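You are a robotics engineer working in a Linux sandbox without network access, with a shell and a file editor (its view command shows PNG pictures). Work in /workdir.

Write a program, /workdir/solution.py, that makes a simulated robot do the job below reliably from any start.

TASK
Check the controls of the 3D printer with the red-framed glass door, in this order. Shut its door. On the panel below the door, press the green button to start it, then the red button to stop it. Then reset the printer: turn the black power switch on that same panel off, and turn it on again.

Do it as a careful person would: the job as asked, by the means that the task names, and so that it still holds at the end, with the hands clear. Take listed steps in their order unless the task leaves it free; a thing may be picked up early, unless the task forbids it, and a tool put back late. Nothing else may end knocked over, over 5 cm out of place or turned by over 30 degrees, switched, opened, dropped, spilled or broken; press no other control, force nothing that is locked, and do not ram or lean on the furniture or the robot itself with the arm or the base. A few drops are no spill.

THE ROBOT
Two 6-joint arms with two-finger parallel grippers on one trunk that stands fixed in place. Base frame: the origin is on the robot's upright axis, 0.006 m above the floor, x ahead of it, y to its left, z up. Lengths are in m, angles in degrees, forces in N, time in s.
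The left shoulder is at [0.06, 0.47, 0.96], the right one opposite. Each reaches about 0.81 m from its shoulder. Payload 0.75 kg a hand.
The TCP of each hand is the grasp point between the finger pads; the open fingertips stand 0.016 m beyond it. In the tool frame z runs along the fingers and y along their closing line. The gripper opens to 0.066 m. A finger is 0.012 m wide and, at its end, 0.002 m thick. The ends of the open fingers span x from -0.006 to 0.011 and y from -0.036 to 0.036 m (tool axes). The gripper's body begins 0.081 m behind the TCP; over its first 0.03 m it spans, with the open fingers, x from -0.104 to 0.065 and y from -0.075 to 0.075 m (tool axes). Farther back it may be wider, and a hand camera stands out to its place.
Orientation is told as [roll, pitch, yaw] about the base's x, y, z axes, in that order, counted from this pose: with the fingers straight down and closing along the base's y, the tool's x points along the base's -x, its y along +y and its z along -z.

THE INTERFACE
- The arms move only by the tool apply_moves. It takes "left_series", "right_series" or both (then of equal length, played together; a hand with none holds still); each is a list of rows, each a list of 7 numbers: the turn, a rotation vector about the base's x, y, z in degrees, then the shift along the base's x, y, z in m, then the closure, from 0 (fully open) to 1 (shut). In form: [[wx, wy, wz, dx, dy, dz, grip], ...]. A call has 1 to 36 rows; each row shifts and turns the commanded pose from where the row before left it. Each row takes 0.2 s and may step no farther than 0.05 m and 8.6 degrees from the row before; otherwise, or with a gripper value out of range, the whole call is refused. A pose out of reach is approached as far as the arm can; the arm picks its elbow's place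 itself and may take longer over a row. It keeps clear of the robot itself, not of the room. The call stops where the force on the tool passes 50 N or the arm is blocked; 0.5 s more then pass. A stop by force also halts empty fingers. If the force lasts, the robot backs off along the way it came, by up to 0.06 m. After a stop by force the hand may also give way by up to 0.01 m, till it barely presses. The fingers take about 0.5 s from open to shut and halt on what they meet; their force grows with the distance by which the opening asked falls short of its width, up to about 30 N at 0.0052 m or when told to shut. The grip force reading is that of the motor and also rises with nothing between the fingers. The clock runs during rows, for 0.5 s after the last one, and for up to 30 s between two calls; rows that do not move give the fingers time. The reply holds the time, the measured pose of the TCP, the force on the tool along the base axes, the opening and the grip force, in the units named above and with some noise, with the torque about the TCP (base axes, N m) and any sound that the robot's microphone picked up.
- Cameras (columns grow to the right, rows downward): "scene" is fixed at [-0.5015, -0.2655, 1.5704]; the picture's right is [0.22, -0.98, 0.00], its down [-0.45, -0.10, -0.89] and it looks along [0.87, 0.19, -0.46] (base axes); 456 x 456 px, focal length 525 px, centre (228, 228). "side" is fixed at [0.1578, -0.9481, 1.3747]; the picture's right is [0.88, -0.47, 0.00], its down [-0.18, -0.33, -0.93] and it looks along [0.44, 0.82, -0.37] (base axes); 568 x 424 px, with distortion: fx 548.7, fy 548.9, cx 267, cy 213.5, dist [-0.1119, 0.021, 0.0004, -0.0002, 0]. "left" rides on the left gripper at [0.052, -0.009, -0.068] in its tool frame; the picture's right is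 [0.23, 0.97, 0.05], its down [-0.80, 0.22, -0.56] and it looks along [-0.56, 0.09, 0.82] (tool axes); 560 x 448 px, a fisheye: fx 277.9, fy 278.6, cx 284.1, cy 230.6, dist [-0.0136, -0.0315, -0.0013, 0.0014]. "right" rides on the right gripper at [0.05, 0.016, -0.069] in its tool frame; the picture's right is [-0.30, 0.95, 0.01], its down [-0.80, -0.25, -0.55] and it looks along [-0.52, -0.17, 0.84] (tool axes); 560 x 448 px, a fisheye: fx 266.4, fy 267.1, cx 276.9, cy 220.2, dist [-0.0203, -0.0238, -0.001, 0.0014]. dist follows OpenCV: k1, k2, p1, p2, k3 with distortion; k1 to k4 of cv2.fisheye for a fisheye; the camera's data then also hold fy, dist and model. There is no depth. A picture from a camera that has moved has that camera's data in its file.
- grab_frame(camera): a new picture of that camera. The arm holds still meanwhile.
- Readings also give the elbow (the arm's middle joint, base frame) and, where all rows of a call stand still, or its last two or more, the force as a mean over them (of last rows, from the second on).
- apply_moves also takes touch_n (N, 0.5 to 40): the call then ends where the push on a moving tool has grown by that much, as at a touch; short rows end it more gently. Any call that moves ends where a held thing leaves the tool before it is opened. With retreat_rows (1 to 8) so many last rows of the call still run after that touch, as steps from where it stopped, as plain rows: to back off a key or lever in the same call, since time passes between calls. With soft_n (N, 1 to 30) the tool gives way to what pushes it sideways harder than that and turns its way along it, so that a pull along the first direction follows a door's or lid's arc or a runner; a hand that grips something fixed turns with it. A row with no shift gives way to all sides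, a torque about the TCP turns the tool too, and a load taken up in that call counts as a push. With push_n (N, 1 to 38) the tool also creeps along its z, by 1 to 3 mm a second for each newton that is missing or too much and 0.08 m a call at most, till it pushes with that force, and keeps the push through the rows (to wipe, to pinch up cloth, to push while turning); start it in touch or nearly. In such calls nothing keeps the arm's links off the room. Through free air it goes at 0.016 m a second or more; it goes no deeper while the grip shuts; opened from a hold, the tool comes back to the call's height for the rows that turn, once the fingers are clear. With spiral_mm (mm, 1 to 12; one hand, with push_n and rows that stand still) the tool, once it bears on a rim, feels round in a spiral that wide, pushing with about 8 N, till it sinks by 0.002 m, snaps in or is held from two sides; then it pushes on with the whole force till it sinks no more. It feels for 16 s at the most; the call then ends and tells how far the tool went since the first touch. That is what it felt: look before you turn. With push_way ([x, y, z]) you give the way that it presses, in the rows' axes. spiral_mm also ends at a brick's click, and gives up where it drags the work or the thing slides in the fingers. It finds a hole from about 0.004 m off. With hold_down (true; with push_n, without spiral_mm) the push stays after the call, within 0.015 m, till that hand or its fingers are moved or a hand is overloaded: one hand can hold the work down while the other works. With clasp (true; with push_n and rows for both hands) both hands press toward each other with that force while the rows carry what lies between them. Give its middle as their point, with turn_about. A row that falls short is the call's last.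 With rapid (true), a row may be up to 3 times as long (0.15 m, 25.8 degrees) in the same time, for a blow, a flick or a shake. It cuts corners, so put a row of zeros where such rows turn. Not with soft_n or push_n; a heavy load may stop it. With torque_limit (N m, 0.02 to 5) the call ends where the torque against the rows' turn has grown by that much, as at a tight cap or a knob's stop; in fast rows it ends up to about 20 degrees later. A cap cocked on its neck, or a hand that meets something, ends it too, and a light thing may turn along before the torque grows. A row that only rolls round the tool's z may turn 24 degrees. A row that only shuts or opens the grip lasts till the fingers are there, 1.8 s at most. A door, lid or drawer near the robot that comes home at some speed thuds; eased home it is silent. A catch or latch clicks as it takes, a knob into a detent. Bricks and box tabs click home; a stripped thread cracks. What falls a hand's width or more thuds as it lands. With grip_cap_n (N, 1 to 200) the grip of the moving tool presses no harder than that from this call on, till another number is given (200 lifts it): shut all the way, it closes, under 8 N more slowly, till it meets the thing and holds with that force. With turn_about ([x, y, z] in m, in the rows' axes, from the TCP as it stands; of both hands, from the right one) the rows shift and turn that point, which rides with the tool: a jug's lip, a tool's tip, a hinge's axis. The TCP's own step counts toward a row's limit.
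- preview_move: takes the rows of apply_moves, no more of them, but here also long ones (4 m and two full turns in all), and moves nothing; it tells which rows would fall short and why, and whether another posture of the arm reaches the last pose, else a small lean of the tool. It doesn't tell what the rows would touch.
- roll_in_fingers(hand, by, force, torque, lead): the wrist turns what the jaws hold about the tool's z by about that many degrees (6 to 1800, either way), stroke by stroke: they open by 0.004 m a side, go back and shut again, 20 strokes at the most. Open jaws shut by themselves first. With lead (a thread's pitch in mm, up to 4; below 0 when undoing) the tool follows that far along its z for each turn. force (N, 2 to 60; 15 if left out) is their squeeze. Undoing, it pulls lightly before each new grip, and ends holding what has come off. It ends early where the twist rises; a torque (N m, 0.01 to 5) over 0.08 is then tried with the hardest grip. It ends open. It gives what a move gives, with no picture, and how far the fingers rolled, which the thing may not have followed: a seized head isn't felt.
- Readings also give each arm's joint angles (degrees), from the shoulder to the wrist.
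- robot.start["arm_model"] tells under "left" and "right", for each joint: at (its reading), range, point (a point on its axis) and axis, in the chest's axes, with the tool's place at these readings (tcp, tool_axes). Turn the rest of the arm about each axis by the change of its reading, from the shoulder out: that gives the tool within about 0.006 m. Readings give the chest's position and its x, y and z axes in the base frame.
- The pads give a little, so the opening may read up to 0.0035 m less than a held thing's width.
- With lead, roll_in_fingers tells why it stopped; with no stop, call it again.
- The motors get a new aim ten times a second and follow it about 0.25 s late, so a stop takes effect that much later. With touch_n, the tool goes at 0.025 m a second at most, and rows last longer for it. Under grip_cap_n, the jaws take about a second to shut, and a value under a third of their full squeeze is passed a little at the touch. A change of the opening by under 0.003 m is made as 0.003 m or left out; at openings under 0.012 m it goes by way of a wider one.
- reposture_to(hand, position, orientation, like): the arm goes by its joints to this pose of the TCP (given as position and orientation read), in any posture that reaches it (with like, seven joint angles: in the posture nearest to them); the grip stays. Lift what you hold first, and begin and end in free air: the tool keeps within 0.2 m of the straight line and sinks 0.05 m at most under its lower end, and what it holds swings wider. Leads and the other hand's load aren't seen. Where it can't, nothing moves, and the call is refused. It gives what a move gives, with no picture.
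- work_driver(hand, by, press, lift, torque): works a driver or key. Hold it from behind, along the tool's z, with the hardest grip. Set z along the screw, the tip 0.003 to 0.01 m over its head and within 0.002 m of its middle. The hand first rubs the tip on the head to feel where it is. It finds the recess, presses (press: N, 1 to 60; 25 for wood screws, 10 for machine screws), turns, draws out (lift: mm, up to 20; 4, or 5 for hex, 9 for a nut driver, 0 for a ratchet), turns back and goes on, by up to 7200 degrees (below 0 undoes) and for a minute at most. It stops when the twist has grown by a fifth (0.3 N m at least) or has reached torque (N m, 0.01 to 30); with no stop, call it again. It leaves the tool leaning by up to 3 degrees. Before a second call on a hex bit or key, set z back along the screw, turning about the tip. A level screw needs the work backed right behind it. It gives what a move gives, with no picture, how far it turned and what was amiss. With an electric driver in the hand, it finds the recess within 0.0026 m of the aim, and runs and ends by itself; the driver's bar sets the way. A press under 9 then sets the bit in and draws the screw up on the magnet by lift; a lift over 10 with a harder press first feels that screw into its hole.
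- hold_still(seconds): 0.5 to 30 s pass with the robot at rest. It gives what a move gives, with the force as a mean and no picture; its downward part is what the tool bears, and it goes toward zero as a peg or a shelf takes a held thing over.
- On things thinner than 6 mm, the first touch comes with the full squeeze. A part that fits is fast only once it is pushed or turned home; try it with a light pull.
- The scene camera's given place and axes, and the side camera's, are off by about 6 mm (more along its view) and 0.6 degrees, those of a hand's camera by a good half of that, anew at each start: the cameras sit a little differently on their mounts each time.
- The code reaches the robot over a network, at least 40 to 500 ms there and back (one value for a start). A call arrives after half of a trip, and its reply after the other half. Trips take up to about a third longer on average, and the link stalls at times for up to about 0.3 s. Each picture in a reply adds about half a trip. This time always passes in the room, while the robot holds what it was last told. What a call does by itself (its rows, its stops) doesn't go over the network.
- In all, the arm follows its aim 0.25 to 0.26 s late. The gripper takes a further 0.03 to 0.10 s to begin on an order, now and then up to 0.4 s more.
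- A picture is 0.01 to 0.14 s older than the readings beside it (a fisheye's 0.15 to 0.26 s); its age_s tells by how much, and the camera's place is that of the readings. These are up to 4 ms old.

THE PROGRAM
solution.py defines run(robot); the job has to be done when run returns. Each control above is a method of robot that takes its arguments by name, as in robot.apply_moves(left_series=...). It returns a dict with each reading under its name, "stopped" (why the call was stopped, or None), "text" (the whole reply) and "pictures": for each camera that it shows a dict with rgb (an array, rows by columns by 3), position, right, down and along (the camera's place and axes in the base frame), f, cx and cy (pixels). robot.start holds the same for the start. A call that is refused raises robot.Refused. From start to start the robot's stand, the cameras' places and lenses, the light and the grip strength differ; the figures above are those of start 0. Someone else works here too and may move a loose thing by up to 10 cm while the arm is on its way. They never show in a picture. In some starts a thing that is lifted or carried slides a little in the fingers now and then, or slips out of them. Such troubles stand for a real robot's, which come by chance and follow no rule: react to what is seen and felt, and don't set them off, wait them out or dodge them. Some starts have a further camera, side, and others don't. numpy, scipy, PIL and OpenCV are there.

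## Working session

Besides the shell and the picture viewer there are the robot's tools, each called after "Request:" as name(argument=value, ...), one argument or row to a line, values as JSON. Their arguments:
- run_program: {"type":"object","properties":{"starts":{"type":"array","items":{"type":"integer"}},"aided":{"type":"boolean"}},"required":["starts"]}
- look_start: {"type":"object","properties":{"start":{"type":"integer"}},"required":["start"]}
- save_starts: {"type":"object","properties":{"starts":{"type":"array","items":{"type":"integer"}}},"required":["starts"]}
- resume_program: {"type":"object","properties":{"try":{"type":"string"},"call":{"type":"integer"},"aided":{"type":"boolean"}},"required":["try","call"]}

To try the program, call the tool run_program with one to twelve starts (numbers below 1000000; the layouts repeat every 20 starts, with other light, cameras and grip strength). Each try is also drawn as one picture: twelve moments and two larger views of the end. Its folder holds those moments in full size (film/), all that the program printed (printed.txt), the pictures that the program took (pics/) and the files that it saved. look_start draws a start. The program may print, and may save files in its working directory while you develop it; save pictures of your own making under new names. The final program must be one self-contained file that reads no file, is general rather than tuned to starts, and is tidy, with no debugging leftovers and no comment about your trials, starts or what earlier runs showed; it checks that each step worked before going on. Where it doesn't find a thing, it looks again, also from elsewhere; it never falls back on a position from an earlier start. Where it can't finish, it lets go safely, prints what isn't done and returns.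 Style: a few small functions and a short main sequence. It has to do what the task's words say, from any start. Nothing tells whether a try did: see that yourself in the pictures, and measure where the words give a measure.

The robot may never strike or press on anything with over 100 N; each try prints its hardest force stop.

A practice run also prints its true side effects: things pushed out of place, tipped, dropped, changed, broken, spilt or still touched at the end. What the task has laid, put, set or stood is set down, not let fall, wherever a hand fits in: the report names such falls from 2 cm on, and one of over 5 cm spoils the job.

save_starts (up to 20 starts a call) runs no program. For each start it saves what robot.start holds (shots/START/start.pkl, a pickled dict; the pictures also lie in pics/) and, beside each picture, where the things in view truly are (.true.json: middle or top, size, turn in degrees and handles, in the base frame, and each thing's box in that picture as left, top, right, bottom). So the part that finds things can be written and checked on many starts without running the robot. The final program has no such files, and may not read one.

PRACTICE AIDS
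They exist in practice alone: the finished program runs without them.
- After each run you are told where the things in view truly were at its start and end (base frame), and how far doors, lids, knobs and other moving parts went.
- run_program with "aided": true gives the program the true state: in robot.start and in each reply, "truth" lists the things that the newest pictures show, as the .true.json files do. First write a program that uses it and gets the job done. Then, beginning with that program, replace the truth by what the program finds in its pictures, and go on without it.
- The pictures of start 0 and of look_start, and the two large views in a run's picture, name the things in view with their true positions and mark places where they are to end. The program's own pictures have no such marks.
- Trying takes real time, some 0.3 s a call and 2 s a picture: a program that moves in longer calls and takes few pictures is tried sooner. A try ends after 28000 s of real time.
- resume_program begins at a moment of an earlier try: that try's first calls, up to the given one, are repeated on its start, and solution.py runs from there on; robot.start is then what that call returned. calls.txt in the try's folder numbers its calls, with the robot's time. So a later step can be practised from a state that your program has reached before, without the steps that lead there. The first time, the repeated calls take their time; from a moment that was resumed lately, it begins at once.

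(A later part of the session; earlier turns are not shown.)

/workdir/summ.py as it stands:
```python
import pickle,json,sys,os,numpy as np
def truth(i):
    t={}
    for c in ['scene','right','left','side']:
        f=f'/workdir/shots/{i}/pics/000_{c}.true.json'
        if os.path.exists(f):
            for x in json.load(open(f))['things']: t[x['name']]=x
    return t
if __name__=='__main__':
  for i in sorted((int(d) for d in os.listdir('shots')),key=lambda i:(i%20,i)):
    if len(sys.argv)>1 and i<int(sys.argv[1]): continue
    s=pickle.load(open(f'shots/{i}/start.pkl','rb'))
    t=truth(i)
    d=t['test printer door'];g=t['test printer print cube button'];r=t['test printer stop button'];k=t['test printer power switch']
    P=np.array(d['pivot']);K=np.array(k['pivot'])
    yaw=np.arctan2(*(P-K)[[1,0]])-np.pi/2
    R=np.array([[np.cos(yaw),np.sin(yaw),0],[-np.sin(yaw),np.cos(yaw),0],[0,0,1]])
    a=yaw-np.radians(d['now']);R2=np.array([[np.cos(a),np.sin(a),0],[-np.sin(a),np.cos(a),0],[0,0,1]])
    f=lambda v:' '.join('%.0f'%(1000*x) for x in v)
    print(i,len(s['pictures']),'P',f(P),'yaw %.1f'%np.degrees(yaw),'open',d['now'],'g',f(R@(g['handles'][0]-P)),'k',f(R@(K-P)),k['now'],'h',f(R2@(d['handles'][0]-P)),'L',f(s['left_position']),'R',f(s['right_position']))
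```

```bash
cd /workdir && cat p3_panel.py p4_main.py; cat mk.sh spy.py rep.py m.py t_panel.py
```

```text
# The panel

def panel_outlines():
    """Points on the outlines of the panel's parts: place, outward way, height, colour, and which way that grows."""
    def line(y0, z0, y1, z1, outward, *rest):
        points = np.linspace([-0.002, y0, z0], [-0.002, y1, z1], int(np.hypot(y1 - y0, 2 * (z1 - z0)) / 0.005))
        return np.c_[points, np.tile([*outward, *rest], (len(points), 1))]

    def circle(centre, radius, *rest):
        outward = turn(X, np.arange(0, 360, 10)) @ Z
        return np.c_[centre + radius * outward, outward, np.tile(rest, (len(outward), 1))]

    plate, display = (0, LIGHT, -1), (0.0013, LIGHT, 1)
    rows = np.concatenate([
        circle(GREEN_BUTTON + 0.006 * X, 0.0102, 0.006, GREEN, -1), circle(RED_BUTTON + 0.006 * X, 0.0109, 0.006, RED, -1),
        circle(SWITCH - 0.002 * X, 0.0124, 0.005, LIGHT, 1),
        line(-0.3935, -0.02, -0.3935, -0.082, -Y, *plate), line(-0.0385, -0.02, -0.0385, -0.082, Y, *plate),
        line(-0.045, -0.0886, -0.388, -0.0886, -Z, *plate), line(-0.045, -0.012, -0.388, -0.012, Z, *plate),
        line(-0.05, -0.0633, -0.18, -0.0633, -Z, *display), line(-0.05, -0.0282, -0.18, -0.0282, Z, *display),
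        line(-0.1834, -0.031, -0.1834, -0.061, -Y, *display)])
    return rows[:, :3], rows[:, 3:6], rows[:, 6], rows[:, 7].astype(int), rows[:, 3:6] * rows[:, 8:]


EDGE_FEET, EDGE_OUTWARD, EDGE_HEIGHTS, EDGE_COLOURS, EDGE_ACROSS = panel_outlines()


def silhouettes(eye):
    """The outlines as seen from there: a raised part's foot on its near side, its top on the far side."""
    return EDGE_FEET - np.outer(EDGE_HEIGHTS * (np.sum((eye - EDGE_FEET) * EDGE_OUTWARD, 1) < 0), X)


def find_edges(view, points, across, reach):
    """The sharpest edge within reach pixels of each point: its pixel, its normal, and whether it is a clear one."""
    pixels = project(view.picture, points)
    normals = project(view.picture, points + 0.001 * across) - pixels
    normals /= np.linalg.norm(normals, axis=0) + 1e-6
    steps, index = np.arange(-reach, reach + 0.1, 0.25), np.arange(len(points))
    profiles = sample(view.maps, pixels[..., None] + normals[..., None] * steps)
    slopes = gaussian_filter1d(profiles[index, :, EDGE_COLOURS], 3, order=1, mode="nearest")
    best = slopes.argmax(1)
    return pixels + normals * steps[best], normals, (slopes.max(1) > 0.015) & (np.abs(steps[best]) < reach - 1)


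def camera_error(arm, picture):
    """How far the hand's camera sits from its given place, in the tool's axes, by the outlines of the open fingers."""
    tip, axes = arm.pose()
    corners = FINGER_OUTLINE + arm.read("grip_width") / 2 * Y
    lines = np.linspace(corners[:-1], corners[1:], 13)[1:-1]
    lines = np.hstack([lines, lines[::-1] * [1, -1, 1]])
    outward = np.cross(lines[:-1] - (picture["position"] - tip) @ axes, np.diff(lines, axis=0)).reshape(-1, 3)
    outward *= 0.0005 / np.linalg.norm(outward, axis=1, keepdims=True)
    light = cv2.GaussianBlur(np.log(picture["rgb"].max(2) + np.float32(20)), (0, 0), 1)

    def score(errors):
        points = lines[:-1].reshape(-1, 3) - errors[:, None]
        outer, inner = (sample(light, project(picture, tip + (points + way) @ axes.T)) for way in (outward, -outward))
        return np.arcsinh(10 * (outer - inner)).sum(1) - np.sum((errors / 0.006) ** 2, 1)

    return evolve(score, RANDOM.normal(0, 0.005, (8000, 3)))


class Panel:
    """The printer's front as a hand's camera sees it, so that the errors of that hand's readings cancel."""

    def __init__(self, arm, printer):
        self.arm, self.printer, self.upright = arm, printer, turn(Z, printer.yaw)
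        self.origin, self.axes = printer.hinge, self.upright
        self.camera_error, self.view, self.faced = np.zeros(3), None, False

    def at(self, points):
        return self.origin + points @ self.axes.T

    def tip(self):
        return (self.arm.pose()[0] - self.origin) @ self.axes

    def fit(self, view, doubt):
        """(How many edge points fit, origin, axes) of the best placing within about doubt of the present one."""
        centre, match = np.array([0, self.tip()[1], SWITCH[2]]), view.matcher(1.5)
        points = silhouettes((view.picture["position"] - self.origin) @ self.axes)
        model = edge(points, 0.004 * EDGE_ACROSS, EDGE_COLOURS, 0.5 + np.abs(EDGE_ACROSS[:, 1]))

        def placed(guess, points):
            return guess[..., None, :3] + (points - centre) @ self.upright.T @ turn(guess[..., 3:], -1)

        def score(guesses):
            return match(model, placed(guesses, model[:, :3])) - np.sum((guesses[:, 3:] / 4) ** 2, 1)

        def misfit(guess):
            off = np.sum(normals * (project(view.picture, placed(guess, points)) - pixels), 0)
            return np.r_[np.where(clear, np.sign(off) * np.sqrt(np.log1p((3 * off / reach) ** 2)), 2), guess[3:] / 3]

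        guess = np.r_[self.at(centre), twist(self.axes, self.upright)]
        guess = evolve(score, RANDOM.normal(guess, np.repeat([doubt, 3], 3), (2000, 6)), rounds=50)
        for reach in (9, 6, 4, 3):
            pixels, normals, clear = find_edges(view, placed(guess, points), EDGE_ACROSS @ self.axes.T, reach)
            guess = least_squares(misfit, guess, x_scale=np.repeat([0.001, 1], 3)).x
        return np.sum(np.abs(misfit(guess)[:-3]) < 1), placed(guess, np.zeros(3))[0], turn(guess[3:], 1) @ self.upright

    def look(self, doubt=0.006):
        """Take a picture and place the panel anew by it. Tells whether the panel was made out."""
        self.view = grab(self.arm.robot, self.arm.side)
        self.view.picture["position"] = self.view.picture["position"] + self.arm.pose()[1] @ self.camera_error
        count, origin, axes = self.fit(self.view, doubt)
        moved = np.linalg.norm((self.arm.pose()[0] - origin) @ axes - self.tip())
        seen = count > (70 if doubt < 0.01 else 130) and moved < 4 * doubt and np.linalg.norm(twist(axes, self.upright)) < 15
        if seen:
            self.origin, self.axes = origin, axes
        return seen

    def go(self, point, attitude, step=0.01):
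        """Bring the fingertips to a point, with the tool's attitude, both in the printer's axes."""
        self.arm.glide(self.at(point), self.axes @ attitude, step)


# The job

HIGH_POSTURE, LOW_POSTURE = np.array([0, -30, 95, 0, 90, 0.0]), np.array([20, 35, 110, 30, -55, -15.0])
AJAR = 5.0
DOOR_RAIL = np.array([0.0, -0.385, 0.019])
ON, OFF = 45.0, -45.0
STRADDLE = 0.58
BUTTON_TRAVEL = 0.004


def park(arm, printer):
    """Draw the arm back to its own side, out of the door's sweep."""
    sweep = obstacles(printer, list(np.linspace(0, printer.door, 8)), margin=0.04)
    tip, axes, _ = arm.forward(HIGH_POSTURE)
    arm.travel(arm.reach(tip, axes, sweep, HIGH_POSTURE, insist=0.1, leeway=0.02, strict=False), obstacles(printer))


def find_printer(robot, arms):
    """Place the printer and its door by all cameras, and then once more with a hand's view from elsewhere."""
    views = [View(picture) for picture in robot.start["pictures"].values()]
    _, printer = fit_printer(views)
    for arm in arms:
        park(arm, printer)
        views.append(grab(robot, arm.side))
        score, printer = fit_printer(views)
        if score > 80:
            return printer
    raise Unfinished("the printer wasn't found")


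def plan_swing(arm, printer, radius):
    """Door angles and postures by which the fingertips swing the door as far towards shut as this arm can."""
    angles, postures = [], []
    for angle in np.linspace(printer.door + 9, AJAR, int(printer.door / 3) + 3):
        facing = printer.yaw - angle
        tip = printer.hinge + turn(Z, facing) @ [-0.004, -radius, 0.26]
        ahead, left, _ = (tip - arm.pivots[0]) @ turn(Z, facing)
        axes = pointing(facing + np.clip(0.75 * np.degrees(np.arctan2(left, ahead)), -65, 65), 35)
        near = postures[-1] if postures else arm.reach(tip, axes, [], HIGH_POSTURE, 0.1, leeway=0.02, strict=False)
        posture = arm.reach(tip, axes, obstacles(printer, [min(angle, printer.door)]), near, insist=0.05)
        if posture is None or postures and np.abs(posture - near).max() > 30:
            break
        angles.append(angle)
        postures.append(posture)
    return angles, postures


def choose_swing(arms, printer, radius):
    """The first of the arms that can swing the door a good way, with its plan."""
    for arm in arms:
        angles, postures = plan_swing(arm, printer, radius)
        if angles and angles[-1] <= max(printer.door - 15, AJAR):
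            return arm, angles[-1], postures
    raise Unfinished("the door is out of reach")


def swing_door(robot, arms, printer):
    """Swing the door with the fingertips till the fixed cameras show it only ajar."""
    fixed = [camera for camera in robot.start["pictures"] if camera not in ("left", "right")]
    radius = DOOR_WIDTH - 0.04
    for _ in range(6):
        arm, goal, postures = choose_swing(arms, printer, radius)
        arm.travel(postures[0], obstacles(printer))
        path = np.vstack([np.linspace(start, end, 3 + int(np.abs(end - start).max() / 4))[1:]
                          for start, end in zip(postures, postures[1:])])
        arm.play(path)
        arm.play(path[np.linalg.norm(path - arm.command, axis=1).argmin()::-1][:8])
        printer.door = door_angle([grab(robot, camera) for camera in fixed], printer)
        park(arm, printer)
        if printer.door < AJAR + 7:
            return
        if printer.door > goal + 10:
            radius -= 0.025
    raise Unfinished("the door didn't swing to")


def low_posture(arm):
    return LOW_POSTURE * (1 if arm.side == "right" else np.array([-1, 1, 1, -1, 1, -1]))


def attitude_at(panel, point, dip=18):
    """The tool's attitude, in the printer's axes, that is as square to the panel as it can be there, or None."""
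    arm, square = panel.arm, panel.axes @ pointing(0, dip)
    posture = arm.reach(panel.at(point + 0.01 * X), square, ROBOT, low_posture(arm), insist=0.2)
    if posture is None or np.linalg.norm(twist(arm.forward(posture)[1], square)) > 25:
        return None
    return panel.axes.T @ arm.forward(posture)[1]


def face_panel(panel, point):
    """Bring the hand down before a point, check its camera against its fingers, and find the panel."""
    arm, boxes = panel.arm, obstacles(panel.printer)
    axes = pointing(panel.printer.yaw + low_posture(arm)[0] / 2, 15)
    before = np.array([-0.11 - max(np.radians(panel.printer.door - AJAR), 0) * DOOR_WIDTH, point[1], -0.03])
    for aside in ([0, 0.015, 0], [-0.02, 0.05, 0.02], [-0.04, -0.02, 0.03]):
        arm.travel(arm.reach(panel.at(before + aside), axes, boxes, low_posture(arm), insist=0.2), boxes)
        arm.set_grip(0)
        panel.camera_error = camera_error(arm, grab(arm.robot, arm.side).picture)
        arm.set_grip(1)
        panel.faced = panel.look(doubt=0.02)
        if panel.faced:
            return
    raise Unfinished("the panel wasn't found")


def leave_panel(panel):
    """Let go, back straight away from the panel and park the arm."""
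    arm = panel.arm
    if arm.grip == 1 and arm.read("grip_width") > 0.005:
        arm.set_grip(STRADDLE)
    panel.go(np.r_[-0.11, panel.tip()[1:]], panel.axes.T @ arm.pose()[1])
    arm.set_grip(1)
    panel.faced = False
    park(arm, panel.printer)


def line_up(panels, point):
    """Have a hand that reaches this point face the panel: the one already there if it can. Tells which."""
    for panel in sorted(panels, key=lambda panel: not panel.faced):
        if not panel.faced and attitude_at(panel, point) is not None:
            face_panel(panel, point)
        if panel.faced and attitude_at(panel, point) is not None:
            return panel
        if panel.faced:
            leave_panel(panel)
    raise Unfinished("the panel is out of reach")


def sight(panel, point, attitude):
    """Go to a point and find the panel from there or, failing that, from farther off."""
    for aside, doubt in (([0, 0, 0], 0.006), ([-0.03, 0, 0.015], 0.015), ([-0.05, 0.03, 0.02], 0.02)):
        panel.go(point + aside, attitude)
        if panel.look(doubt):
            return
    raise Unfinished("the panel was lost from sight")


def aim(panel, point, attitude, tolerance):
    """Run up to a point till the fingertips are seen there. The run-up leaves no slack in the joints going on."""
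    sight(panel, point - 0.03 * X, attitude)
    for attempt in range(6):
        panel.go(point, attitude)
        if panel.look() and np.linalg.norm((panel.tip() - point) * [0.5, 1, 1]) < tolerance + 0.0006 * attempt:
            return
        panel.go(point - 0.03 * X, attitude)
    raise Unfinished("the fingertips couldn't be lined up")


def push(panel, home, after_click):
    """Push something to its home in small steps, and on by the travel left after its click. Tells if it clicked."""
    arm, way = panel.arm, panel.axes[:, 0]
    clicks, friction, (tip, axes, _) = arm.clicks, arm.read("force"), arm.forward(arm.command)
    enough = None
    for travel in np.arange(1, 46) * 0.001:
        moved = arm.play([arm.exactly(tip + travel * way, axes, arm.command)])
        (beyond, *aside), resistance = panel.tip() - home, (friction - arm.read("force")) @ way
        if enough is None and arm.clicks > clicks:
            enough = beyond + after_click, resistance + 8
        if enough:
            done = beyond > enough[0] or resistance > enough[1]
        else:
            done = beyond > -0.003 and resistance > 22 or np.hypot(*aside) > 0.012
        if done or not moved:
            break
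    return enough is not None


def latch_door(panel):
    """Press the door home by its lower rail: its catch has to click, unless it is felt to be home already."""
    attitude, clear = attitude_at(panel, DOOR_RAIL), panel.tip()[0] * X + DOOR_RAIL
    for _ in range(3):
        panel.go(clear, attitude)
        panel.go(DOOR_RAIL - 0.015 * X, attitude, step=0.005)
        latched = push(panel, DOOR_RAIL, after_click=0.004) or panel.tip()[0] > -0.003
        panel.go(DOOR_RAIL - 0.06 * X, attitude)
        if latched:
            panel.printer.door = 0.0
            return
    raise Unfinished("the door didn't latch")


def press_button(panel, button):
    """Press a button all the way in; it has to click."""
    attitude, spot = attitude_at(panel, button), button + 0.0015 * Z
    for _ in range(3):
        aim(panel, spot - 0.007 * X, attitude, 0.003)
        clicked = push(panel, spot + BUTTON_TRAVEL * X, after_click=0.0017)
        panel.go(spot - 0.04 * X, attitude)
        if clicked:
            return
    raise Unfinished("the button didn't click")


def switch_angle(panel):
    """Where the white mark on the switch points in the last picture, in degrees clockwise from straight up."""
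    angles = np.arange(-75, 76, 3)
    mark = np.linspace([-0.027, 0, 0.003], [-0.027, 0, 0.0105], 6)
    points = SWITCH + np.vstack([mark, mark + 0.003 * Y, mark - 0.003 * Y]) @ turn(X, -angles)
    light = sample(panel.view.maps, project(panel.view.picture, panel.at(points)))[..., LIGHT].reshape(-1, 3, 6).mean(2)
    return angles[np.argmax(light[:, 0] - light[:, 1:].max(1))]


def turn_switch(panel, goal):
    """Take the switch by its bar, turn it to the goal, let go, and see that it stays there."""
    arm, square = panel.arm, attitude_at(panel, SWITCH - 0.02 * X, dip=5)
    for _ in range(4):
        arm.set_grip(STRADDLE)
        sight(panel, SWITCH + [-0.05, 0, 0.012], turn(Y, 7) @ square)
        angle = switch_angle(panel)
        if abs(angle - goal) < 10:
            return
        aim(panel, SWITCH - 0.036 * X, square @ turn(Z, angle), 0.002)
        panel.go(SWITCH - 0.012 * X, square @ turn(Z, angle), step=0.005)
        arm.set_grip(1)
        if arm.read("grip_width") > 0.005:
            rolls = np.linspace(0, goal - angle + 3 * np.sign(goal), 20)
            arm.play(arm.command + np.outer(rolls, [0, 0, 0, 0, 0, 1]))
        arm.set_grip(STRADDLE)
        panel.go(SWITCH - 0.05 * X, panel.axes.T @ arm.pose()[1])
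    raise Unfinished("the switch didn't turn")


def run(robot):
    right, left = arms = [Arm(robot, side) for side in ("right", "left")]
    for arm in arms:
        arm.set_grip(1)
    printer = find_printer(robot, arms)
    panels = [Panel(arm, printer) for arm in arms]
    swing_door(robot, [left, right], printer)
    latch_door(line_up(panels, DOOR_RAIL))
    for button in (GREEN_BUTTON, RED_BUTTON):
        press_button(line_up(panels, button), button)
    for position in (OFF, ON):
        turn_switch(line_up(panels, SWITCH), position)
    for panel in panels:
        if panel.faced:
            leave_panel(panel)
cat p1_vision.py p2_arm.py p3_panel.py p4_main.py "$@" > solution.py


import time, traceback
LOG = open('log.txt', 'w', buffering=1)
np.set_printoptions(suppress=True, precision=1, linewidth=250)
def say(*a): print(' '.join(' '.join(map(str, a)).split()), file=LOG)
I = lambda a: np.round(a).astype(int)
class Spy:
    def __init__(s, r): s.r, s.start, s.Refused, s.n = r, r.start, r.Refused, 0
    def __getattr__(s, name):
        def call(**k):
            s.n += 1
            try: r = getattr(s.r, name)(**k)
            except s.Refused as e: say(s.n, name, 'REFUSED', e); raise
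            if name == 'grab_frame':
                say(s.n, 'pic', k['camera'], [(t['name'][13:17], t.get('now')) for t in r.get('truth', []) if 'now' in t and 'test' in t['name']] or '')
                return r
            side = k.get('hand') or ('left' if 'left_series' in k else 'right')
            extra = [l for l in r['text'].split('\n') if not l.startswith(('left_', 'right_', 'chest', 'time_s', 'right joints', 'left joints', 'stops so far'))]
            g = lambda n: np.array(r.get(f'{side}_{n}', 0))
            say(s.n, name[:5], side[0], len(k.get(side + '_series', [])), {a: b for a, b in k.items() if a.endswith(('_n', 'limit'))} or '', 't', round(r.get('time_s')), 'p', g('position') * 1000, 'q', I(g('joint angles')[JOINTS]), 'F', I(g('force')), 'M', I(g('moment') * 100), 'w', round(g('grip_width') * 1000, 1), extra or '')
            return r
        return call
def watch(owner, name, fmt):
    f = getattr(owner, name) if isinstance(owner, type) else owner[name]
    def g(*a, **k):
        r = f(*a, **k); say('  #', name, *fmt(r, *a)); return r
    setattr(owner, name, g) if isinstance(owner, type) else owner.__setitem__(name, g)
G = globals()
watch(G, 'fit_printer', lambda r, *a: (round(r[0]), I(r[1].hinge * 1000), round(r[1].yaw, 1), round(r[1].door, 1)))
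watch(G, 'door_angle', lambda r, *a: (round(r, 1),))
watch(G, 'plan_swing', lambda r, arm, *a: (arm.side, I(r[0][-1:])))
watch(G, 'push', lambda r, p, *a: (r, I((p.tip() - a[0]) * 1000)))
watch(G, 'switch_angle', lambda r, *a: (r,))
watch(G, 'attitude_at', lambda r, *a: (None if r is None else I(twist(r, pointing(0, 0))),))
watch(G, 'camera_error', lambda r, *a: (r * 1000,))
for n in ('swing_door', 'face_panel', 'latch_door', 'press_button', 'turn_switch'): watch(G, n, lambda r, *a: ('DONE',))
watch(Panel, 'fit', lambda r, p, *a: (r[0], 'tip', (p.arm.pose()[0] - r[1]) @ r[2] * 1000, 'moved', ((p.arm.pose()[0] - r[1]) @ r[2] - p.tip()) * 1000, 'rot', twist(r[2], p.upright)))
watch(Panel, 'go', lambda r, p, pt, *a: (I(pt * 1000), 'err', (p.tip() - pt) * 1000))
_glide = Arm.glide
def glide(s, tip, axes, *k):
    a = s.posture(); b = s.exactly(tip, axes, a); r = _glide(s, tip, axes, *k); n = s.posture()
    say('  # glide want', I(100 * (b - a)), 'miss', I(100 * (n - b)), 'off', I(100 * (n - s.command))); return r
Arm.glide = glide
_run = run
def run(robot):
    try: _run(Spy(robot))
    except Exception as e: say(traceback.format_exc()); print('FAILED', repr(e))
import sys,glob,re,numpy as np
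for d in sorted(glob.glob('runs/*')):
    n=int(d[5:8])
    if n<int(sys.argv[1]) or (len(sys.argv)>2 and n>int(sys.argv[2])): continue
    try: L=open(d+'/log.txt').read().split('\n')
    except OSError: continue
    g=lambda k:[l.split(k,1)[1].strip() for l in L if l.startswith(k)]
    F=[np.linalg.norm(np.array(m.group(1).split(),float)) for l in L for m in [re.search(r' F \[(.*?)\]',l)] if m]
    Q=np.array([np.array(m.group(1).split(),float) for l in L for m in [re.search(r' q \[(.*?)\]',l)] if m])
    c=[int(x.split()[0]) for x in g('# fit ')]
    print(d[5:],'score',[x.split()[0] for x in g('# fit_printer')],'door',g('# door_angle'),'looks',len(c),'min',min(c,default=0),'first',re.findall(r'moved (\[.*?\])',' '.join(g('# fit ')))[:1],'push',g('# push'),[int(x) for x in re.findall(r"push_n': (\d+)",' '.join(L))],'sw',g('# switch_angle'),'Fmax',round(max(F)),'elb',Q[:,2].max(),end='\n',file=(o:=__import__('io').StringIO()))
    print(o.getvalue().replace("'",'').replace('True','T'),end='')
    for l in L:
        if re.search(r"\['(?!heard: click'\])|REFUSED|Error|Unfinished:",l): print('    ',l[:260])
from dev import *
import glob,sys
f=sorted(glob.glob(f'runs/{sys.argv[1]}*/pics/*{sys.argv[3] if len(sys.argv)>3 else "right"}.png'))
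print(len(f))
mont([np.array(Image.open(f[k]).convert('RGB'))[:int(sys.argv[4]) if len(sys.argv)>4 else 300] for k in eval(sys.argv[2])],3,'pics/a.png')
import os;os.environ['OMP_NUM_THREADS']='1';os.environ['OPENBLAS_NUM_THREADS']='1'
from dev import load,pose,pic,mont
import time,types,glob,sys
from PIL import Image
exec(''.join(open(f).read() for f in['p1_vision.py','p2_arm.py','p3_panel.py']))
np.set_printoptions(precision=1)
def toolpose(st,c):
    arm=Arm(types.SimpleNamespace(start=st),'right');tip,ax=arm.pose();c0=st['pictures']['right']
    M=lambda c:np.array([c['right'],c['down'],c['along']]).T
    R=M(c)@M(c0).T
    return c['position']+R@(tip-c0['position']),R@ax
if __name__=='__main__':
  ims=[]
  for run,i,n in[('003',0,99),('006',1,17),('004',8,1),('004',9,1)]:
    st=load(i);P,y,a=pose(i)
    for f in sorted(glob.glob(f'runs/{run}_start{i}/pics/*right.png'))[1:1+n]:
        c=pic(f[:-4]);tp=toolpose(st,c);res=[];v=View(c);K=P+turn(Z,np.degrees(y))@SWITCH;t0=time.time()
        for k in range(4):
            pn=Panel(types.SimpleNamespace(pose=lambda:tp),Printer(P+RANDOM.normal(0,.01,3),np.degrees(y),0))
            q,pn.origin,pn.axes=pn.fit(v,.02);res.append((q,q,pn))
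        _,q,pn=max(res,key=lambda r:r[0])
        print(i,f[-13:-10],[int(r[0]) for r in res],'tip',pn.tip()*1000,'dev',np.array([np.linalg.norm(r[2].tip()-pn.tip()) for r in res])*1000,'shift',(pn.at(pn.tip())-(P+pn.upright@pn.tip()))*1000,'rot',twist(pn.axes,pn.upright))
        im=c['rgb'].copy()
        for p in project(c,pn.at(silhouettes((c["position"]-pn.origin)@pn.axes))).T: cv2.circle(im,(int(p[0]+.5),int(p[1]+.5)),1,(0,0,255),-1)
        ims.append(im[:280])
  print(time.time()-t0)
  mont([ims[k] for k in eval(sys.argv[1])],3,'pics/a.png')
```

```bash
cd /workdir && cat dev.py; ls runs; python3 rep.py 11; grep -n "" runs/011_start15/log.txt | tail -110 | cut -c1-200
```

```text
import pickle,json,os,numpy as np,cv2
from PIL import Image
from summ import truth
def load(i): return pickle.load(open(f'/workdir/shots/{i}/start.pkl','rb'))
def Rz(a): return np.array([[np.cos(a),-np.sin(a),0],[np.sin(a),np.cos(a),0],[0,0,1]])
def pose(i):
    t=truth(i%20) if not os.path.exists(f'/workdir/shots/{i}') else truth(i)
    d=t['test printer door'];k=t['test printer power switch']
    P=np.array(d['pivot']);K=np.array(k['pivot'])
    return P,np.arctan2(*(P-K)[[1,0]])-np.pi/2,np.radians(d['now'])
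def project(c,X):
    v=(np.asarray(X)-c['position'])@np.array([c['right'],c['down'],c['along']]).T
    r=np.hypot(v[...,0],v[...,1])+1e-12
    if c.get('model')=='fisheye':
        th=np.arctan2(r,v[...,2]);k=c['dist'];s=th*(1+k[0]*th**2+k[1]*th**4+k[2]*th**6+k[3]*th**8)/r
    else:
        k=c.get('dist',[0,0]);q=(r/v[...,2])**2;s=(1+k[0]*q+k[1]*q*q)/v[...,2]
    return np.stack([c['cx']+c['f']*s*v[...,0],c['cy']+c.get('fy',c['f'])*s*v[...,1]],-1)
def rect(c,o,u,v,nu,nv):
    X=o+np.arange(nu)[None,:,None]*u+np.arange(nv)[:,None,None]*v
    p=project(c,X).astype(np.float32)-0.5
    return cv2.remap(c['rgb'],p[...,0],p[...,1],cv2.INTER_CUBIC)
def mont(ims,n,f):
    ims=[Image.fromarray(i) if isinstance(i,np.ndarray) else i for i in ims]
    w=max(i.size[0] for i in ims);h=max(i.size[1] for i in ims)
    M=Image.new('RGB',(w*n,h*((len(ims)+n-1)//n)))
    for j,im in enumerate(ims): M.paste(im,((j%n)*w,(j//n)*h))
    M.save(f)
def pic(f):
    c={k:(np.array(v) if isinstance(v,list) else v) for k,v in json.load(open(f+'.json')).items()};c['rgb']=np.array(Image.open(f+'.png').convert('RGB'));return c
np.set_printoptions(suppress=True,precision=4,linewidth=200)
003_start0
004_start0
004_start8
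004_start9
006_start1
007_start1
008_start0
008_start11
008_start4
008_start5
008_start8
008_start9
009_start4
010_start11
010_start4
010_start8
011_start10
011_start11
011_start15
011_start2
011_start3
011_start6
011_start7
011_start8
011_start10 score [204, 249] door [38.3, 6.8] looks 15 min 106 first [[-3.2 12.2 12.3]] push [T [ 2 -1 -1], T [-1 2 -2], T [-1 0 1]] [] sw [45, -42, -42, 45] Fmax 36 elb 122.0
011_start11 score [203, 232] door [4.1] looks 16 min 126 first [[-1.4 5.8 12.3]] push [T [ 3 6 -4], T [ 0 10 -4], T [-2 9 -5]] [] sw [45, -42, -42, 45] Fmax 41 elb 117.0
011_start15 score [177, 259] door [7.2] looks 20 min 54 first [[-11.2 20.9 4.8]] push [T [ 2 -1 2], T [-1 0 -1], T [-1 0 -1]] [] sw [45, -42, -42] Fmax 34 elb 155.0
     Traceback (most recent call last): File "solution.py", line 793, in run try: _run(Spy(robot)) ~~~~^^^^^^^^^^^^ File "solution.py", line 743, in run turn_switch(line_up(panels, SWITCH), position) ~~~~~~~~~~~^^^^^^^^^^^^^^^^^^^^^^^^^^^^^^^^^^^ File "solution.py"
011_start2 score [172, 204] door [19.4, 7.2] looks 17 min 58 first [[-8.8 7.5 18.3]] push [T [-1 1 -2], T [ 0 8 -2], T [-1 5 -2]] [] sw [45, -42, -42, 45] Fmax 37 elb 115.0
011_start3 score [209, 236] door [21.0, 4.7] looks 14 min 105 first [[ 3. -19.5 1.4]] push [T [ 0 -1 -1], T [-1 0 -2], T [0 3 0]] [] sw [45, -45, -45, 45] Fmax 38 elb 110.0
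011_start6 score [167, 198] door [17.5, 7.4] looks 16 min 96 first [[ 0.3 -19.8 12.6]] push [T [ 4 -1 1], T [-1 0 -2], T [-1 1 -1]] [] sw [45, -42, -45, 45] Fmax 33 elb 138.0
011_start7 score [186, 222] door [19.0, 4.1] looks 15 min 99 first [[16.3 1. 0.5]] push [T [ 4 0 -3], T [-5 5 0], T [-2 -1 1]] [] sw [45, -45, -45, 48] Fmax 47 elb 109.0
     81 apply r 1 t 135 p [603.9 9.9 871.3] q [ 52 64 48 90 -42 -70] F [-1 5 0] M [-1 2 25] w 1.4 ['stopped in row 1 (right hand): the force on the tool passed its limit at 50 N (the readings are from after the stop); the commanded pose is now the measured one']
     103 apply r 1 t 156 p [606. -59.8 874.1] q [ 49 56 65 81 -47 -59] F [-6 0 1] M [-1 4 29] w 0.1 ['stopped in row 1 (right hand): the force on the tool passed its limit at 50 N (the readings are from after the stop); the commanded pose is now the measured one']
011_start8 score [171, 200] door [20.1, 5.0] looks 18 min 98 first [[ 4.7 -6.6 -2.3]] push [T [ 4 -1 -6], T [-2 -1 -2], T [-2 0 1]] [] sw [45, -42, -42, 45] Fmax 45 elb 117.0
148:# glide want [ 591 -238 586 370 -421 231] miss [-31 -19 33 -22 -3 4] off [-62 251 -31 -39 54 7]
149:# go [ -51 -290 -44] err [ 0.7 -2.8 0.5]
150:# press_button DONE
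151:# attitude_at [ 0 18 0]
152:# attitude_at [0 5 0]
153:97 apply r 2 t 158 p [ 505. -569.2 878.7] q [ 8 26 127 66 -60 -24] F [ 10 -1 -10] M [20 15 14] w 28.1
154:98 apply r 8 t 160 p [ 458.7 -612.9 886.5] q [ 1 24 138 55 -68 -14] F [ 10 2 -12] M [39 29 1] w 28.1
155:# glide want [ -659 -205 1130 -1218 -758 1076] miss [-15 -7 -62 30 32 -60] off [ -9 249 -104 24 87 -56]
156:# go [ -50 -358 -34] err [2.6 1.2 1.5]
157:99 pic right
158:# fit 227 tip [ -49.7 -354.4 -35.3] moved [-2.3 2.4 -3.3] rot [-0.2 -2.5 -4.1]
159:# switch_angle 45
160:100 apply r 9 t 164 p [ 444.1 -602. 872.6] q [ 4 32 140 54 -82 39] F [-3 -2 9] M [33 34 13] w 28.1
161:# glide want [ 296 831 130 -69 -1384 5296] miss [ 0 7 47 -44 -20 -11] off [-53 58 -39 -27 60 -53]
162:# go [ -66 -358 -46] err [-1.6 -0.6 -0.9]
163:101 pic right
164:# fit 141 tip [ -68. -358.2 -48.6] moved [-0.4 0.4 -2.2] rot [-0.6 -2.8 -3.7]
165:102 apply r 5 t 166 p [ 466.8 -626.6 878.8] q [ -1 33 135 48 -79 38] F [-9 1 7] M [-29 -31 -15] w 28.1
166:# glide want [-528 36 -405 -486 240 -172] miss [-17 -4 -27 -31 -18 -3] off [-22 52 17 -45 -11 28]
167:# go [ -36 -358 -46] err [1.7 1. 2. ]
168:103 pic right
169:# fit 126 tip [ -34.9 -359.3 -42.5] moved [-0.7 -2.3 1. ] rot [-0.2 -2.4 -3.8]
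170:104 apply r 5 t 168 p [ 450.3 -602.1 877.1] q [ 4 32 138 54 -81 40] F [ 8 -1 -14] M [18 13 8] w 28.1
171:# glide want [ 539 -74 369 534 -164 148] miss [ 3 15 -56 4 -39 42] off [ -50 266 -109 -29 26 -6]
172:# go [ -66 -358 -46] err [1.7 2.2 2. ]
173:105 apply r 4 t 169 p [ 467. -624.6 876.2] q [ -1 32 135 50 -78 37] F [-10 2 7] M [-29 -31 -13] w 28.1
174:# glide want [-501 46 -330 -456 313 -240] miss [15 -3 -3 33 -1 12] off [-2 51 22 -3 -7 41]
175:# go [ -36 -358 -46] err [-0.4 -0.1 0.1]
176:106 pic right
177:# fit 126 tip [ -36.4 -357.9 -44.9] moved [0. 0.2 0.5] rot [-0.3 -2.5 -3.8]
178:107 apply r 6 t 172 p [ 484. -642.5 876.9] q [ -4 33 131 46 -76 35] F [-10 2 8] M [-29 -30 -19] w 28.1
179:# glide want [-367 91 -341 -351 224 -146] miss [ 19 -11 -25 40 29 -43] off [13 40 -2 28 23 -6]
180:# go [ -12 -358 -46] err [0.3 1.2 0.5]
181:108 apply r 2 t 173 p [ 484.3 -642.8 876.2] q [ -4 34 131 46 -76 35] F [-12 3 10] M [-6 -7 44] w 10.3
182:109 apply r 20 t 178 p [ 483.8 -643.7 875.9] q [ -4 34 131 46 -76 -55] F [-9 2 6] M [ 52 -40 -31] w 10.2 ['heard: click']
183:110 apply r 2 t 179 p [ 484.3 -643.3 876. ] q [ -4 34 131 46 -76 -58] F [-5 1 6] M [-16 -22 -16] w 28.2
184:111 apply r 5 t 181 p [ 457.8 -613.8 874.4] q [ 1 32 137 51 -80 -55] F [ 9 -1 -14] M [31 32 15] w 28.2
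185:# glide want [ 575 -117 560 507 -389 254] miss [ -5 -17 25 -35 36 12] off [-55 245 -67 -65 75 -7]
186:# go [ -50 -358 -46] err [-0.6 0.3 -0.8]
187:112 apply r 2 t 182 p [ 457.4 -613.7 874.3] q [ 1 32 137 51 -80 -55] F [ 8 -2 -13] M [34 33 14] w 28.2
188:113 apply r 10 t 185 p [ 456.7 -615.3 888.9] q [ 1 24 138 54 -68 -13] F [ 9 2 -14] M [-30 -22 -21] w 28.2
189:# glide want [ -64 -839 117 236 1105 4176] miss [ 3 -6 -5 54 9 -4] off [ 11 244 -80 1 24 -17]
190:# go [ -50 -358 -34] err [-0. -1.3 -0.1]
191:114 pic right
192:# fit 223 tip [ -49.1 -357.6 -32.8] moved [1. 1.7 0.9] rot [-0. -2.5 -4. ]
193:# switch_angle -42
194:# turn_switch DONE
195:# attitude_at [ 0 18 0]
196:# attitude_at [0 5 0]
197:115 apply r 2 t 186 p [ 456.7 -615.3 889. ] q [ 1 24 138 54 -68 -13] F [ 9 2 -13] M [-30 -19 -19] w 28.2
198:116 apply r 2 t 187 p [ 455.2 -615.4 888. ] q [ 1 24 138 54 -69 -13] F [ 4 -3 6] M [40 32 13] w 28.2
199:# glide want [ 2 14 25 -26 -26 31] miss [ 2 6 -2 25 -12 -1] off [ 7 50 -81 41 52 -16]
200:# go [ -50 -358 -34] err [-0. -0.8 -0.1]
201:117 pic right
202:# fit 226 tip [ -50.1 -358.7 -33.7] moved [-0.1 0.1 -0.1] rot [-0.1 -2.4 -4. ]
203:# switch_angle -42
204:118 apply r 9 t 190 p [ 446.2 -602.8 872.6] q [ 4 32 139 54 -81 -47] F [ 3 -1 7] M [34 29 -4] w 28.2
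205:# glide want [ 336 823 55 17 -1264 -3495] miss [ -7 20 -8 -19 6 41] off [-61 68 -87 -36 61 50]
206:# go [ -66 -358 -46] err [ 0.3 0.3 -1.2]
207:119 pic right
208:# fit 88 tip [ -65.6 -355.2 -48. ] moved [ 0.2 2.5 -1.3] rot [-2.5 -1.3 -3.5]
209:120 apply r 4 t 192 p [ 464.8 -626. 878.7] q [ -1 33 136 48 -80 -52] F [-9 2 7] M [-24 -28 -21] w 28.2
210:# glide want [-534 68 -329 -536 130 -417] miss [ 8 -41 -6 -6 19 -57] off [ 18 21 -1 27 40 -20]
211:# go [ -36 -358 -46] err [0.4 1.5 2.5]
212:121 pic right
213:# fit 55 tip [ -35.3 -354.6 -41.9] moved [0.2 1.9 1.1] rot [-3.4 1.5 2.6]
214:122 apply r 5 t 194 p [ 445.3 -603.4 873.5] q [ 4 33 140 52 -82 -49] F [ 5 -2 6] M [33 32 14] w 28.2
215:# glide want [ 492 -2 392 466 -300 272] miss [-15 14 -2 -78 22 -16] off [ -74 35 -87 -108 82 -31]
216:# go [ -66 -358 -46] err [ 0.4 2. -1.4]
217:123 apply r 4 t 196 p [ 462.9 -627.4 875.7] q [ -2 33 136 48 -80 -51] F [-8 2 7] M [-30 -28 -14] w 28.2
218:# glide want [-485 29 -383 -382 258 -199] miss [-21 30 11 -46 -50 53] off [ -5 63 12 -16 -16 50]
219:# go [ -36 -358 -46] err [ 0.1 -0.8 -0.5]
220:124 pic right
221:# fit 60 tip [ -36.9 -359. -44.5] moved [-1. -0.3 1.4] rot [-2.8 -1.1 -2.2]
222:125 apply r 5 t 198 p [ 442.7 -604.3 875.1] q [ 4 33 140 53 -83 -49] F [ 8 -1 -12] M [30 35 16] w 28.2
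223:# glide want [ 521 -73 375 505 -231 162] miss [ -4 2 24 -18 -29 39] off [ -74 248 -63 -102 46 13]
224:# go [ -66 -358 -46] err [-0.6 -0.7 0.3]
225:126 apply r 5 t 200 p [ 464.1 -626.1 876.2] q [ -1 33 136 48 -80 -52] F [-8 2 8] M [-28 -24 -18] w 28.2
226:# glide want [-496 41 -409 -442 310 -254] miss [ 9 -3 -7 0 13 -19] off [10 52 2 -2 12 15]
227:# go [ -36 -358 -46] err [-0.1 1. -0. ]
228:127 pic right
229:# fit 57 tip [ -36.4 -357.4 -43. ] moved [-0.4 -0.3 2.5] rot [-3.2 -1.2 -2.1]
230:128 apply r 4 t 202 p [ 443.4 -603.5 875.4] q [ 4 32 140 53 -82 -49] F [ 9 -2 -14] M [33 33 14] w 28.2
231:# glide want [ 491 -40 392 460 -294 234] miss [ 14 -31 15 13 29 -26] off [-58 216 -55 -84 84 -25]
232:# go [ -66 -358 -46] err [-0.7 0.3 0.6]
233:129 apply r 5 t 204 p [ 464.1 -626.3 876.5] q [ -1 33 136 48 -80 -52] F [-9 2 8] M [-26 -28 -14] w 28.2
234:# glide want [-514 74 -400 -473 252 -189] miss [ 12 3 -15 16 -2 -13] off [ 19 56 -11 14 6 8]
235:# go [ -36 -358 -46] err [0.1 0.8 0.3]
236:130 pic right
237:# fit 54 tip [ -35.9 -357.8 -43.3] moved [-0. -0.6 1.9] rot [-3.3 -1.4 -2.1]
238:131 apply r 5 t 206 p [ 443. -602.4 874.7] q [ 4 33 140 54 -83 -49] F [ 8 -1 -14] M [35 27 14] w 28.2
239:# glide want [ 488 -46 401 444 -279 228] miss [ 47 20 2 50 -41 30] off [-15 245 -58 -38 34 13]
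240:# go [ -66 -358 -46] err [-1.8 0.7 0. ]
241:132 apply r 5 t 208 p [ 463.9 -625.3 876.2] q [ -1 33 136 49 -80 -51] F [-9 2 7] M [-27 -28 -19] w 28.2
242:# glide want [-547 23 -387 -510 322 -245] miss [30 -2 -7 30 7 8] off [ 45 53 -14 39 13 19]
243:# go [ -36 -358 -46] err [-0.8 1.3 0. ]
244:133 pic right
245:# fit 61 tip [ -36.8 -356.1 -44.1] moved [0. 0.6 1.4] rot [-2.3 -0.2 0.2]
246:134 apply r 4 t 210 p [ 444.6 -605.9 875.6] q [ 3 32 139 53 -82 -50] F [ 9 -2 -14] M [29 34 14] w 28.2
247:# glide want [ 470 -41 393 430 -287 207] miss [-31 -13 -21 -10 21 -29] off [-60 225 -80 -63 68 -25]
248:# go [ -66 -358 -46] err [ 1.9 -0.5 0.7]
249:135 apply r 4 t 211 p [ 462.2 -626.9 877.3] q [ -1 33 136 49 -80 -51] F [-9 3 8] M [-26 -30 -16] w 28.2
250:# glide want [-469 56 -364 -449 259 -186] miss [ 6 -11 18 20 -29 0] off [ 42 43 6 50 -18 17]
251:# go [ -36 -358 -46] err [-0.7 -1.1 1.1]
252:136 pic right
253:# fit 56 tip [ -35. -356.3 -43.2] moved [1.6 2.8 1.2] rot [-2.9 2.4 4.1]
254:137 apply r 4 t 213 p [ 442.9 -604.8 874.6] q [ 4 33 140 53 -83 -50] F [ 8 -1 -14] M [31 31 16] w 28.2
255:# glide want [ 494 -32 367 440 -252 215] miss [ 2 4 -1 30 -5 -42] off [-49 234 -74 -30 57 -58]
256:# go [ -66 -358 -46] err [-0.1 -1. -0.2]
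257:Traceback (most recent call last): File "solution.py", line 793, in run try: _run(Spy(robot)) ~~~~^^^^^^^^^^^^ File "solution.py", line 743, in run turn_switch(line_up(panels, SWITCH), position) ~
```

```bash
cd /workdir && nproc && ls runs/011_start15/pics | head -60 | tr '\n' ' '; grep -n "pic\|camera_error\|fit_printer" runs/011_start15/log.txt | head -20; echo; sed -n '/face_panel/,/press_button DONE/p' runs/011_start11/log.txt | grep -v glide | cut -c1-130
```

```text
2
000_left.json 000_left.png 000_right.json 000_right.png 000_scene.json 000_scene.png 000_side.json 000_side.png 008_right.json 008_right.png 022_scene.json 022_scene.png 023_side.json 023_side.png 040_right.json 040_right.png 042_right.json 042_right.png 068_right.json 068_right.png 071_right.json 071_right.png 074_right.json 074_right.png 094_right.json 094_right.png 096_right.json 096_right.png 099_right.json 099_right.png 117_right.json 117_right.png 120_right.json 120_right.png 122_right.json 122_right.png 125_right.json 125_right.png 135_right.json 135_right.png 138_right.json 138_right.png 140_right.json 140_right.png 142_right.json 142_right.png 146_right.json 146_right.png 149_right.json 149_right.png 152_right.json 152_right.png 156_right.json 156_right.png 159_right.json 159_right.png 3:# fit_printer 177 [ 765 -384 921] -44.8 59.1
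8:7 pic right
9:# fit_printer 259 [ 765 -388 922] -45.3 59.2
21:17 pic scene
22:18 pic side
39:32 pic right
40:# camera_error [-2.1 -0.8 9. ]
42:34 pic right
80:56 pic right
85:58 pic right
93:61 pic right
119:78 pic right
124:80 pic right
132:83 pic right
157:99 pic right
163:101 pic right
168:103 pic right
176:106 pic right
191:114 pic right
201:117 pic right

# face_panel DONE
# attitude_at [ 1 17 1]
# attitude_at [ 1 17 1]
29 apply r 6 t 78 p [ 444.9 -103.6 922.5] q [ 63 32 102 86 -62 -48] F [ 0 -3 -9] M [12 26 41] w 0.0
# go [-111 -385 19] err [-1. -2.5 -6.1]
30 apply r 21 t 83 p [ 539.9 -110.2 927.2] q [ 52 38 89 83 -53 -55] F [-12 -14 5] M [ -3 -16 -37] w 0.0
# go [ -15 -385 19] err [-1.3 -0.6 -2.9]
31 apply r 1 t 83 p [ 540. -110. 927.2] q [ 52 38 89 83 -53 -55] F [-13 -13 4] M [ -6 -19 -36] w 0.0
32 apply r 1 t 84 p [ 541.4 -111. 926.9] q [ 52 38 89 83 -53 -55] F [-12 -13 4] M [ -6 -12 -44] w 0.0
33 apply r 1 t 85 p [ 542.2 -110.4 927.1] q [ 52 38 89 83 -53 -55] F [-14 -14 4] M [-12 -29 -34] w 0.0
34 apply r 1 t 86 p [ 542.9 -109. 927.6] q [ 52 38 89 83 -53 -55] F [-15 -15 4] M [-14 -31 -33] w 0.0
35 apply r 1 t 86 p [ 543.3 -108.6 927.6] q [ 52 38 88 83 -53 -56] F [-16 -14 3] M [-13 -32 -29] w 0.0
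36 apply r 1 t 87 p [ 544.2 -107.8 927.5] q [ 52 38 88 83 -53 -56] F [-17 -15 4] M [-14 -32 -32] w 0.0
37 apply r 1 t 88 p [ 544.5 -107.6 927.5] q [ 52 38 88 83 -52 -56] F [-18 -16 3] M [-18 -29 -32] w 0.0
38 apply r 1 t 89 p [ 545.1 -107.7 927.5] q [ 52 38 88 83 -52 -56] F [-20 -16 5] M [-14 -26 -35] w 0.0
39 apply r 1 t 90 p [ 545.5 -107.5 927.4] q [ 52 38 88 83 -52 -56] F [-20 -15 4] M [-15 -31 -34] w 0.0
40 apply r 1 t 90 p [ 546.2 -106.5 927.2] q [ 52 38 88 83 -52 -56] F [-21 -14 5] M [ -6 -27 -38] w 0.0
41 apply r 1 t 91 p [ 546.5 -106.2 927.1] q [ 52 38 88 83 -52 -56] F [-22 -16 4] M [-14 -32 -34] w 0.0
42 apply r 1 t 92 p [ 547.2 -105.7 926.7] q [ 52 38 87 83 -52 -56] F [-23 -17 5] M [-14 -33 -34] w 0.0
43 apply r 1 t 93 p [ 547.5 -105.6 926.6] q [ 52 39 87 83 -52 -56] F [-19 -11 4] M [ -5 -2 -36] w 0.0
44 apply r 1 t 93 p [ 547.6 -105.6 926.6] q [ 52 39 87 83 -52 -56] F [-22 -14 5] M [ -4 -1 -35] w 0.0
45 apply r 1 t 94 p [ 549.5 -106. 926.8] q [ 52 39 87 83 -52 -56] F [-22 -15 4] M [ 0 -10 -49] w 0.0
46 apply r 1 t 95 p [ 550.8 -105.9 926.7] q [ 51 39 87 83 -52 -56] F [-21 -14 5] M [ 0 -12 -49] w 0.0
47 apply r 1 t 96 p [ 552.1 -106.1 926.7] q [ 51 39 86 83 -52 -56] F [-22 -15 3] M [ -7 -18 -34] w 0.0
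48 apply r 1 t 96 p [ 553.3 -106.1 926.7] q [ 51 39 86 83 -52 -56] F [-20 -15 5] M [ -6 -20 -42] w 0.0
49 apply r 1 t 97 p [ 554.1 -106.3 926.7] q [ 51 39 86 82 -52 -56] F [-21 -14 5] M [ 1 -13 -47] w 0.0
50 apply r 1 t 98 p [ 554.1 -106.3 926.7] q [ 51 39 86 82 -52 -56] F [-20 -13 4] M [ -5 -14 -45] w 0.0
51 apply r 1 t 99 p [ 555.8 -106.3 926.7] q [ 51 39 86 82 -51 -56] F [-21 -14 6] M [ -5 -19 -45] w 0.0 ['heard: click']
52 apply r 1 t 100 p [ 556.3 -106.3 926.7] q [ 51 39 86 82 -51 -56] F [-22 -15 6] M [ -6 -23 -44] w 0.0
53 apply r 1 t 100 p [ 556.4 -106.3 926.8] q [ 51 39 86 82 -51 -56] F [-22 -15 4] M [ -7 -21 -43] w 0.0
54 apply r 1 t 101 p [ 557.4 -106.3 926.8] q [ 51 40 86 82 -51 -56] F [-25 -18 5] M [-16 -29 -43] w 0.0
55 apply r 1 t 102 p [ 558.5 -106.3 926.6] q [ 51 40 85 82 -51 -56] F [-26 -18 6] M [-18 -34 -37] w 0.0
56 apply r 1 t 103 p [ 558.9 -105.8 926.5] q [ 51 40 85 83 -51 -56] F [-27 -19 5] M [-17 -36 -37] w 0.0
57 apply r 1 t 103 p [ 559.2 -105.5 926.3] q [ 51 40 85 83 -51 -57] F [-32 -22 6] M [-19 -29 -33] w 0.0
# push True [ 3 6 -4]
58 apply r 8 t 106 p [ 495.8 -107.8 925.9] q [ 57 34 96 83 -57 -51] F [12 15 -8] M [ 3 22 46] w 0.0
# go [ -60 -385 19] err [-0.4 -2.1 -3.4]
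# latch_door DONE
# attitude_at [ 3 20 17]
# attitude_at [ 3 20 17]
59 apply r 19 t 110 p [522.7 50.4 866.5] q [ 60 58 59 89 -44 -63] F [-13 -21 6] M [ -9 -26 -35] w 0.0
# go [ -48 -223 -44] err [-1.4 -0.6 -1.9]
60 pic right
# fit 276 tip [ -47.9 -227.9 -46.2] moved [ 1.5 -4.5 -0.3] rot [ 0.7 -0.1 -0.4]
61 apply r 5 t 112 p [552.3 51.6 867.6] q [ 57 62 51 92 -41 -70] F [-16 -23 7] M [-15 -22 -33] w 0.0
# go [ -18 -223 -44] err [-0.6 -1.5 -1.2]
62 pic right
# fit 258 tip [ -19.9 -223.8 -47.1] moved [-1.3 0.4 -1.9] rot [ 0.9 0.2 -0.4]
63 apply r 4 t 114 p [524.3 51.9 861.7] q [ 60 59 58 90 -43 -64] F [ 15 24 -10] M [12 25 35] w 0.0
# go [ -48 -223 -44] err [ 0.2 -3. -9.2]
64 apply r 5 t 116 p [556. 53.4 872.1] q [ 57 62 50 94 -40 -71] F [-1 1 4] M [ -7 -2 -45] w 0.0
# go [ -18 -223 -44] err [1.6 1.3 1.3]
65 pic right
# fit 265 tip [ -15.3 -222.2 -43. ] moved [ 1.2 -0.7 -0.3] rot [ 0.9 0. -0.1]
66 apply r 1 t 117 p [557.1 53.2 872.1] q [ 57 62 50 94 -40 -70] F [-3 -2 4] M [-12 -9 -42] w 0.0
67 apply r 1 t 118 p [557.9 52. 871.7] q [ 56 62 50 94 -40 -71] F [-15 -19 6] M [-12 -21 -40] w 0.0
68 apply r 1 t 119 p [558.6 51.8 871.5] q [ 56 62 50 94 -40 -71] F [-12 -14 6] M [-10 -9 -41] w 0.0
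69 apply r 1 t 119 p [558.8 51.6 870. ] q [ 56 62 50 94 -40 -71] F [-17 -22 7] M [-17 -17 -38] w 0.0
70 apply r 1 t 120 p [558.9 51.7 870. ] q [ 56 62 50 94 -40 -71] F [-17 -23 7] M [-15 -21 -40] w 0.0
71 apply r 1 t 121 p [559.4 52.6 870.1] q [ 56 62 50 94 -40 -71] F [-18 -24 6] M [-14 -23 -39] w 0.0
72 apply r 1 t 122 p [559.5 53.6 870. ] q [ 56 62 49 94 -39 -72] F [-19 -23 8] M [-17 -15 -36] w 0.0
73 apply r 1 t 122 p [560.2 54.5 869.6] q [ 56 63 49 94 -39 -72] F [-19 -23 7] M [-12 -19 -39] w 0.0
74 apply r 1 t 123 p [560.3 54.7 869.5] q [ 56 63 48 94 -39 -72] F [-13 -13 6] M [ -6 -4 -46] w 0.0
75 apply r 1 t 124 p [560.7 54.9 869.7] q [ 56 63 48 95 -39 -72] F [-20 -24 7] M [-14 -19 -40] w 0.0
76 apply r 1 t 125 p [561.6 55.6 869.1] q [ 56 63 48 95 -39 -73] F [-21 -24 7] M [-16 -19 -41] w 0.0
77 apply r 1 t 126 p [562. 56. 868.9] q [ 56 63 48 95 -39 -73] F [-21 -24 7] M [-14 -21 -39] w 0.0
78 apply r 1 t 126 p [562.4 56.3 868.8] q [ 56 63 47 95 -39 -73] F [-21 -24 7] M [-14 -20 -38] w 0.0 ['heard: click']
79 apply r 1 t 127 p [562.7 56.6 868.8] q [ 56 64 47 96 -39 -73] F [-22 -24 7] M [-13 -18 -37] w 0.0
80 apply r 1 t 128 p [563.5 56.5 868.7] q [ 56 64 47 96 -39 -74] F [-23 -24 8] M [-19 -20 -35] w 0.0
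81 apply r 1 t 129 p [564. 57.2 868.8] q [ 56 64 47 96 -39 -74] F [-22 -24 7] M [-15 -17 -37] w 0.0
82 apply r 1 t 129 p [564. 57.8 868.5] q [ 56 64 46 96 -39 -74] F [-23 -24 8] M [-15 -20 -38] w 0.0
83 apply r 1 t 130 p [564.1 58.2 868.4] q [ 56 64 46 96 -39 -74] F [-24 -26 8] M [-13 -18 -30] w 0.0
84 apply r 1 t 131 p [564.1 58.9 868.5] q [ 56 64 46 96 -38 -75] F [-25 -25 7] M [-17 -20 -38] w 0.0
85 apply r 1 t 132 p [564.4 60.1 868.3] q [ 56 64 45 97 -38 -75] F [-26 -24 7] M [-18 -13 -39] w 0.0
86 apply r 1 t 133 p [564.4 60.8 868. ] q [ 56 65 45 97 -38 -75] F [-26 -26 8] M [-16 -20 -40] w 0.0
87 apply r 1 t 134 p [564.6 61.6 867.7] q [ 56 65 45 97 -38 -76] F [-29 -27 9] M [-18 -15 -42] w 0.0
# push True [ 0 10 -4]
88 apply r 6 t 135 p [520.3 54.5 869. ] q [ 60 58 59 90 -43 -64] F [ 15 23 -10] M [15 28 36] w 0.0
# go [ -51 -223 -44] err [ 0. -0.9 -2.2]
# press_button DONE
```

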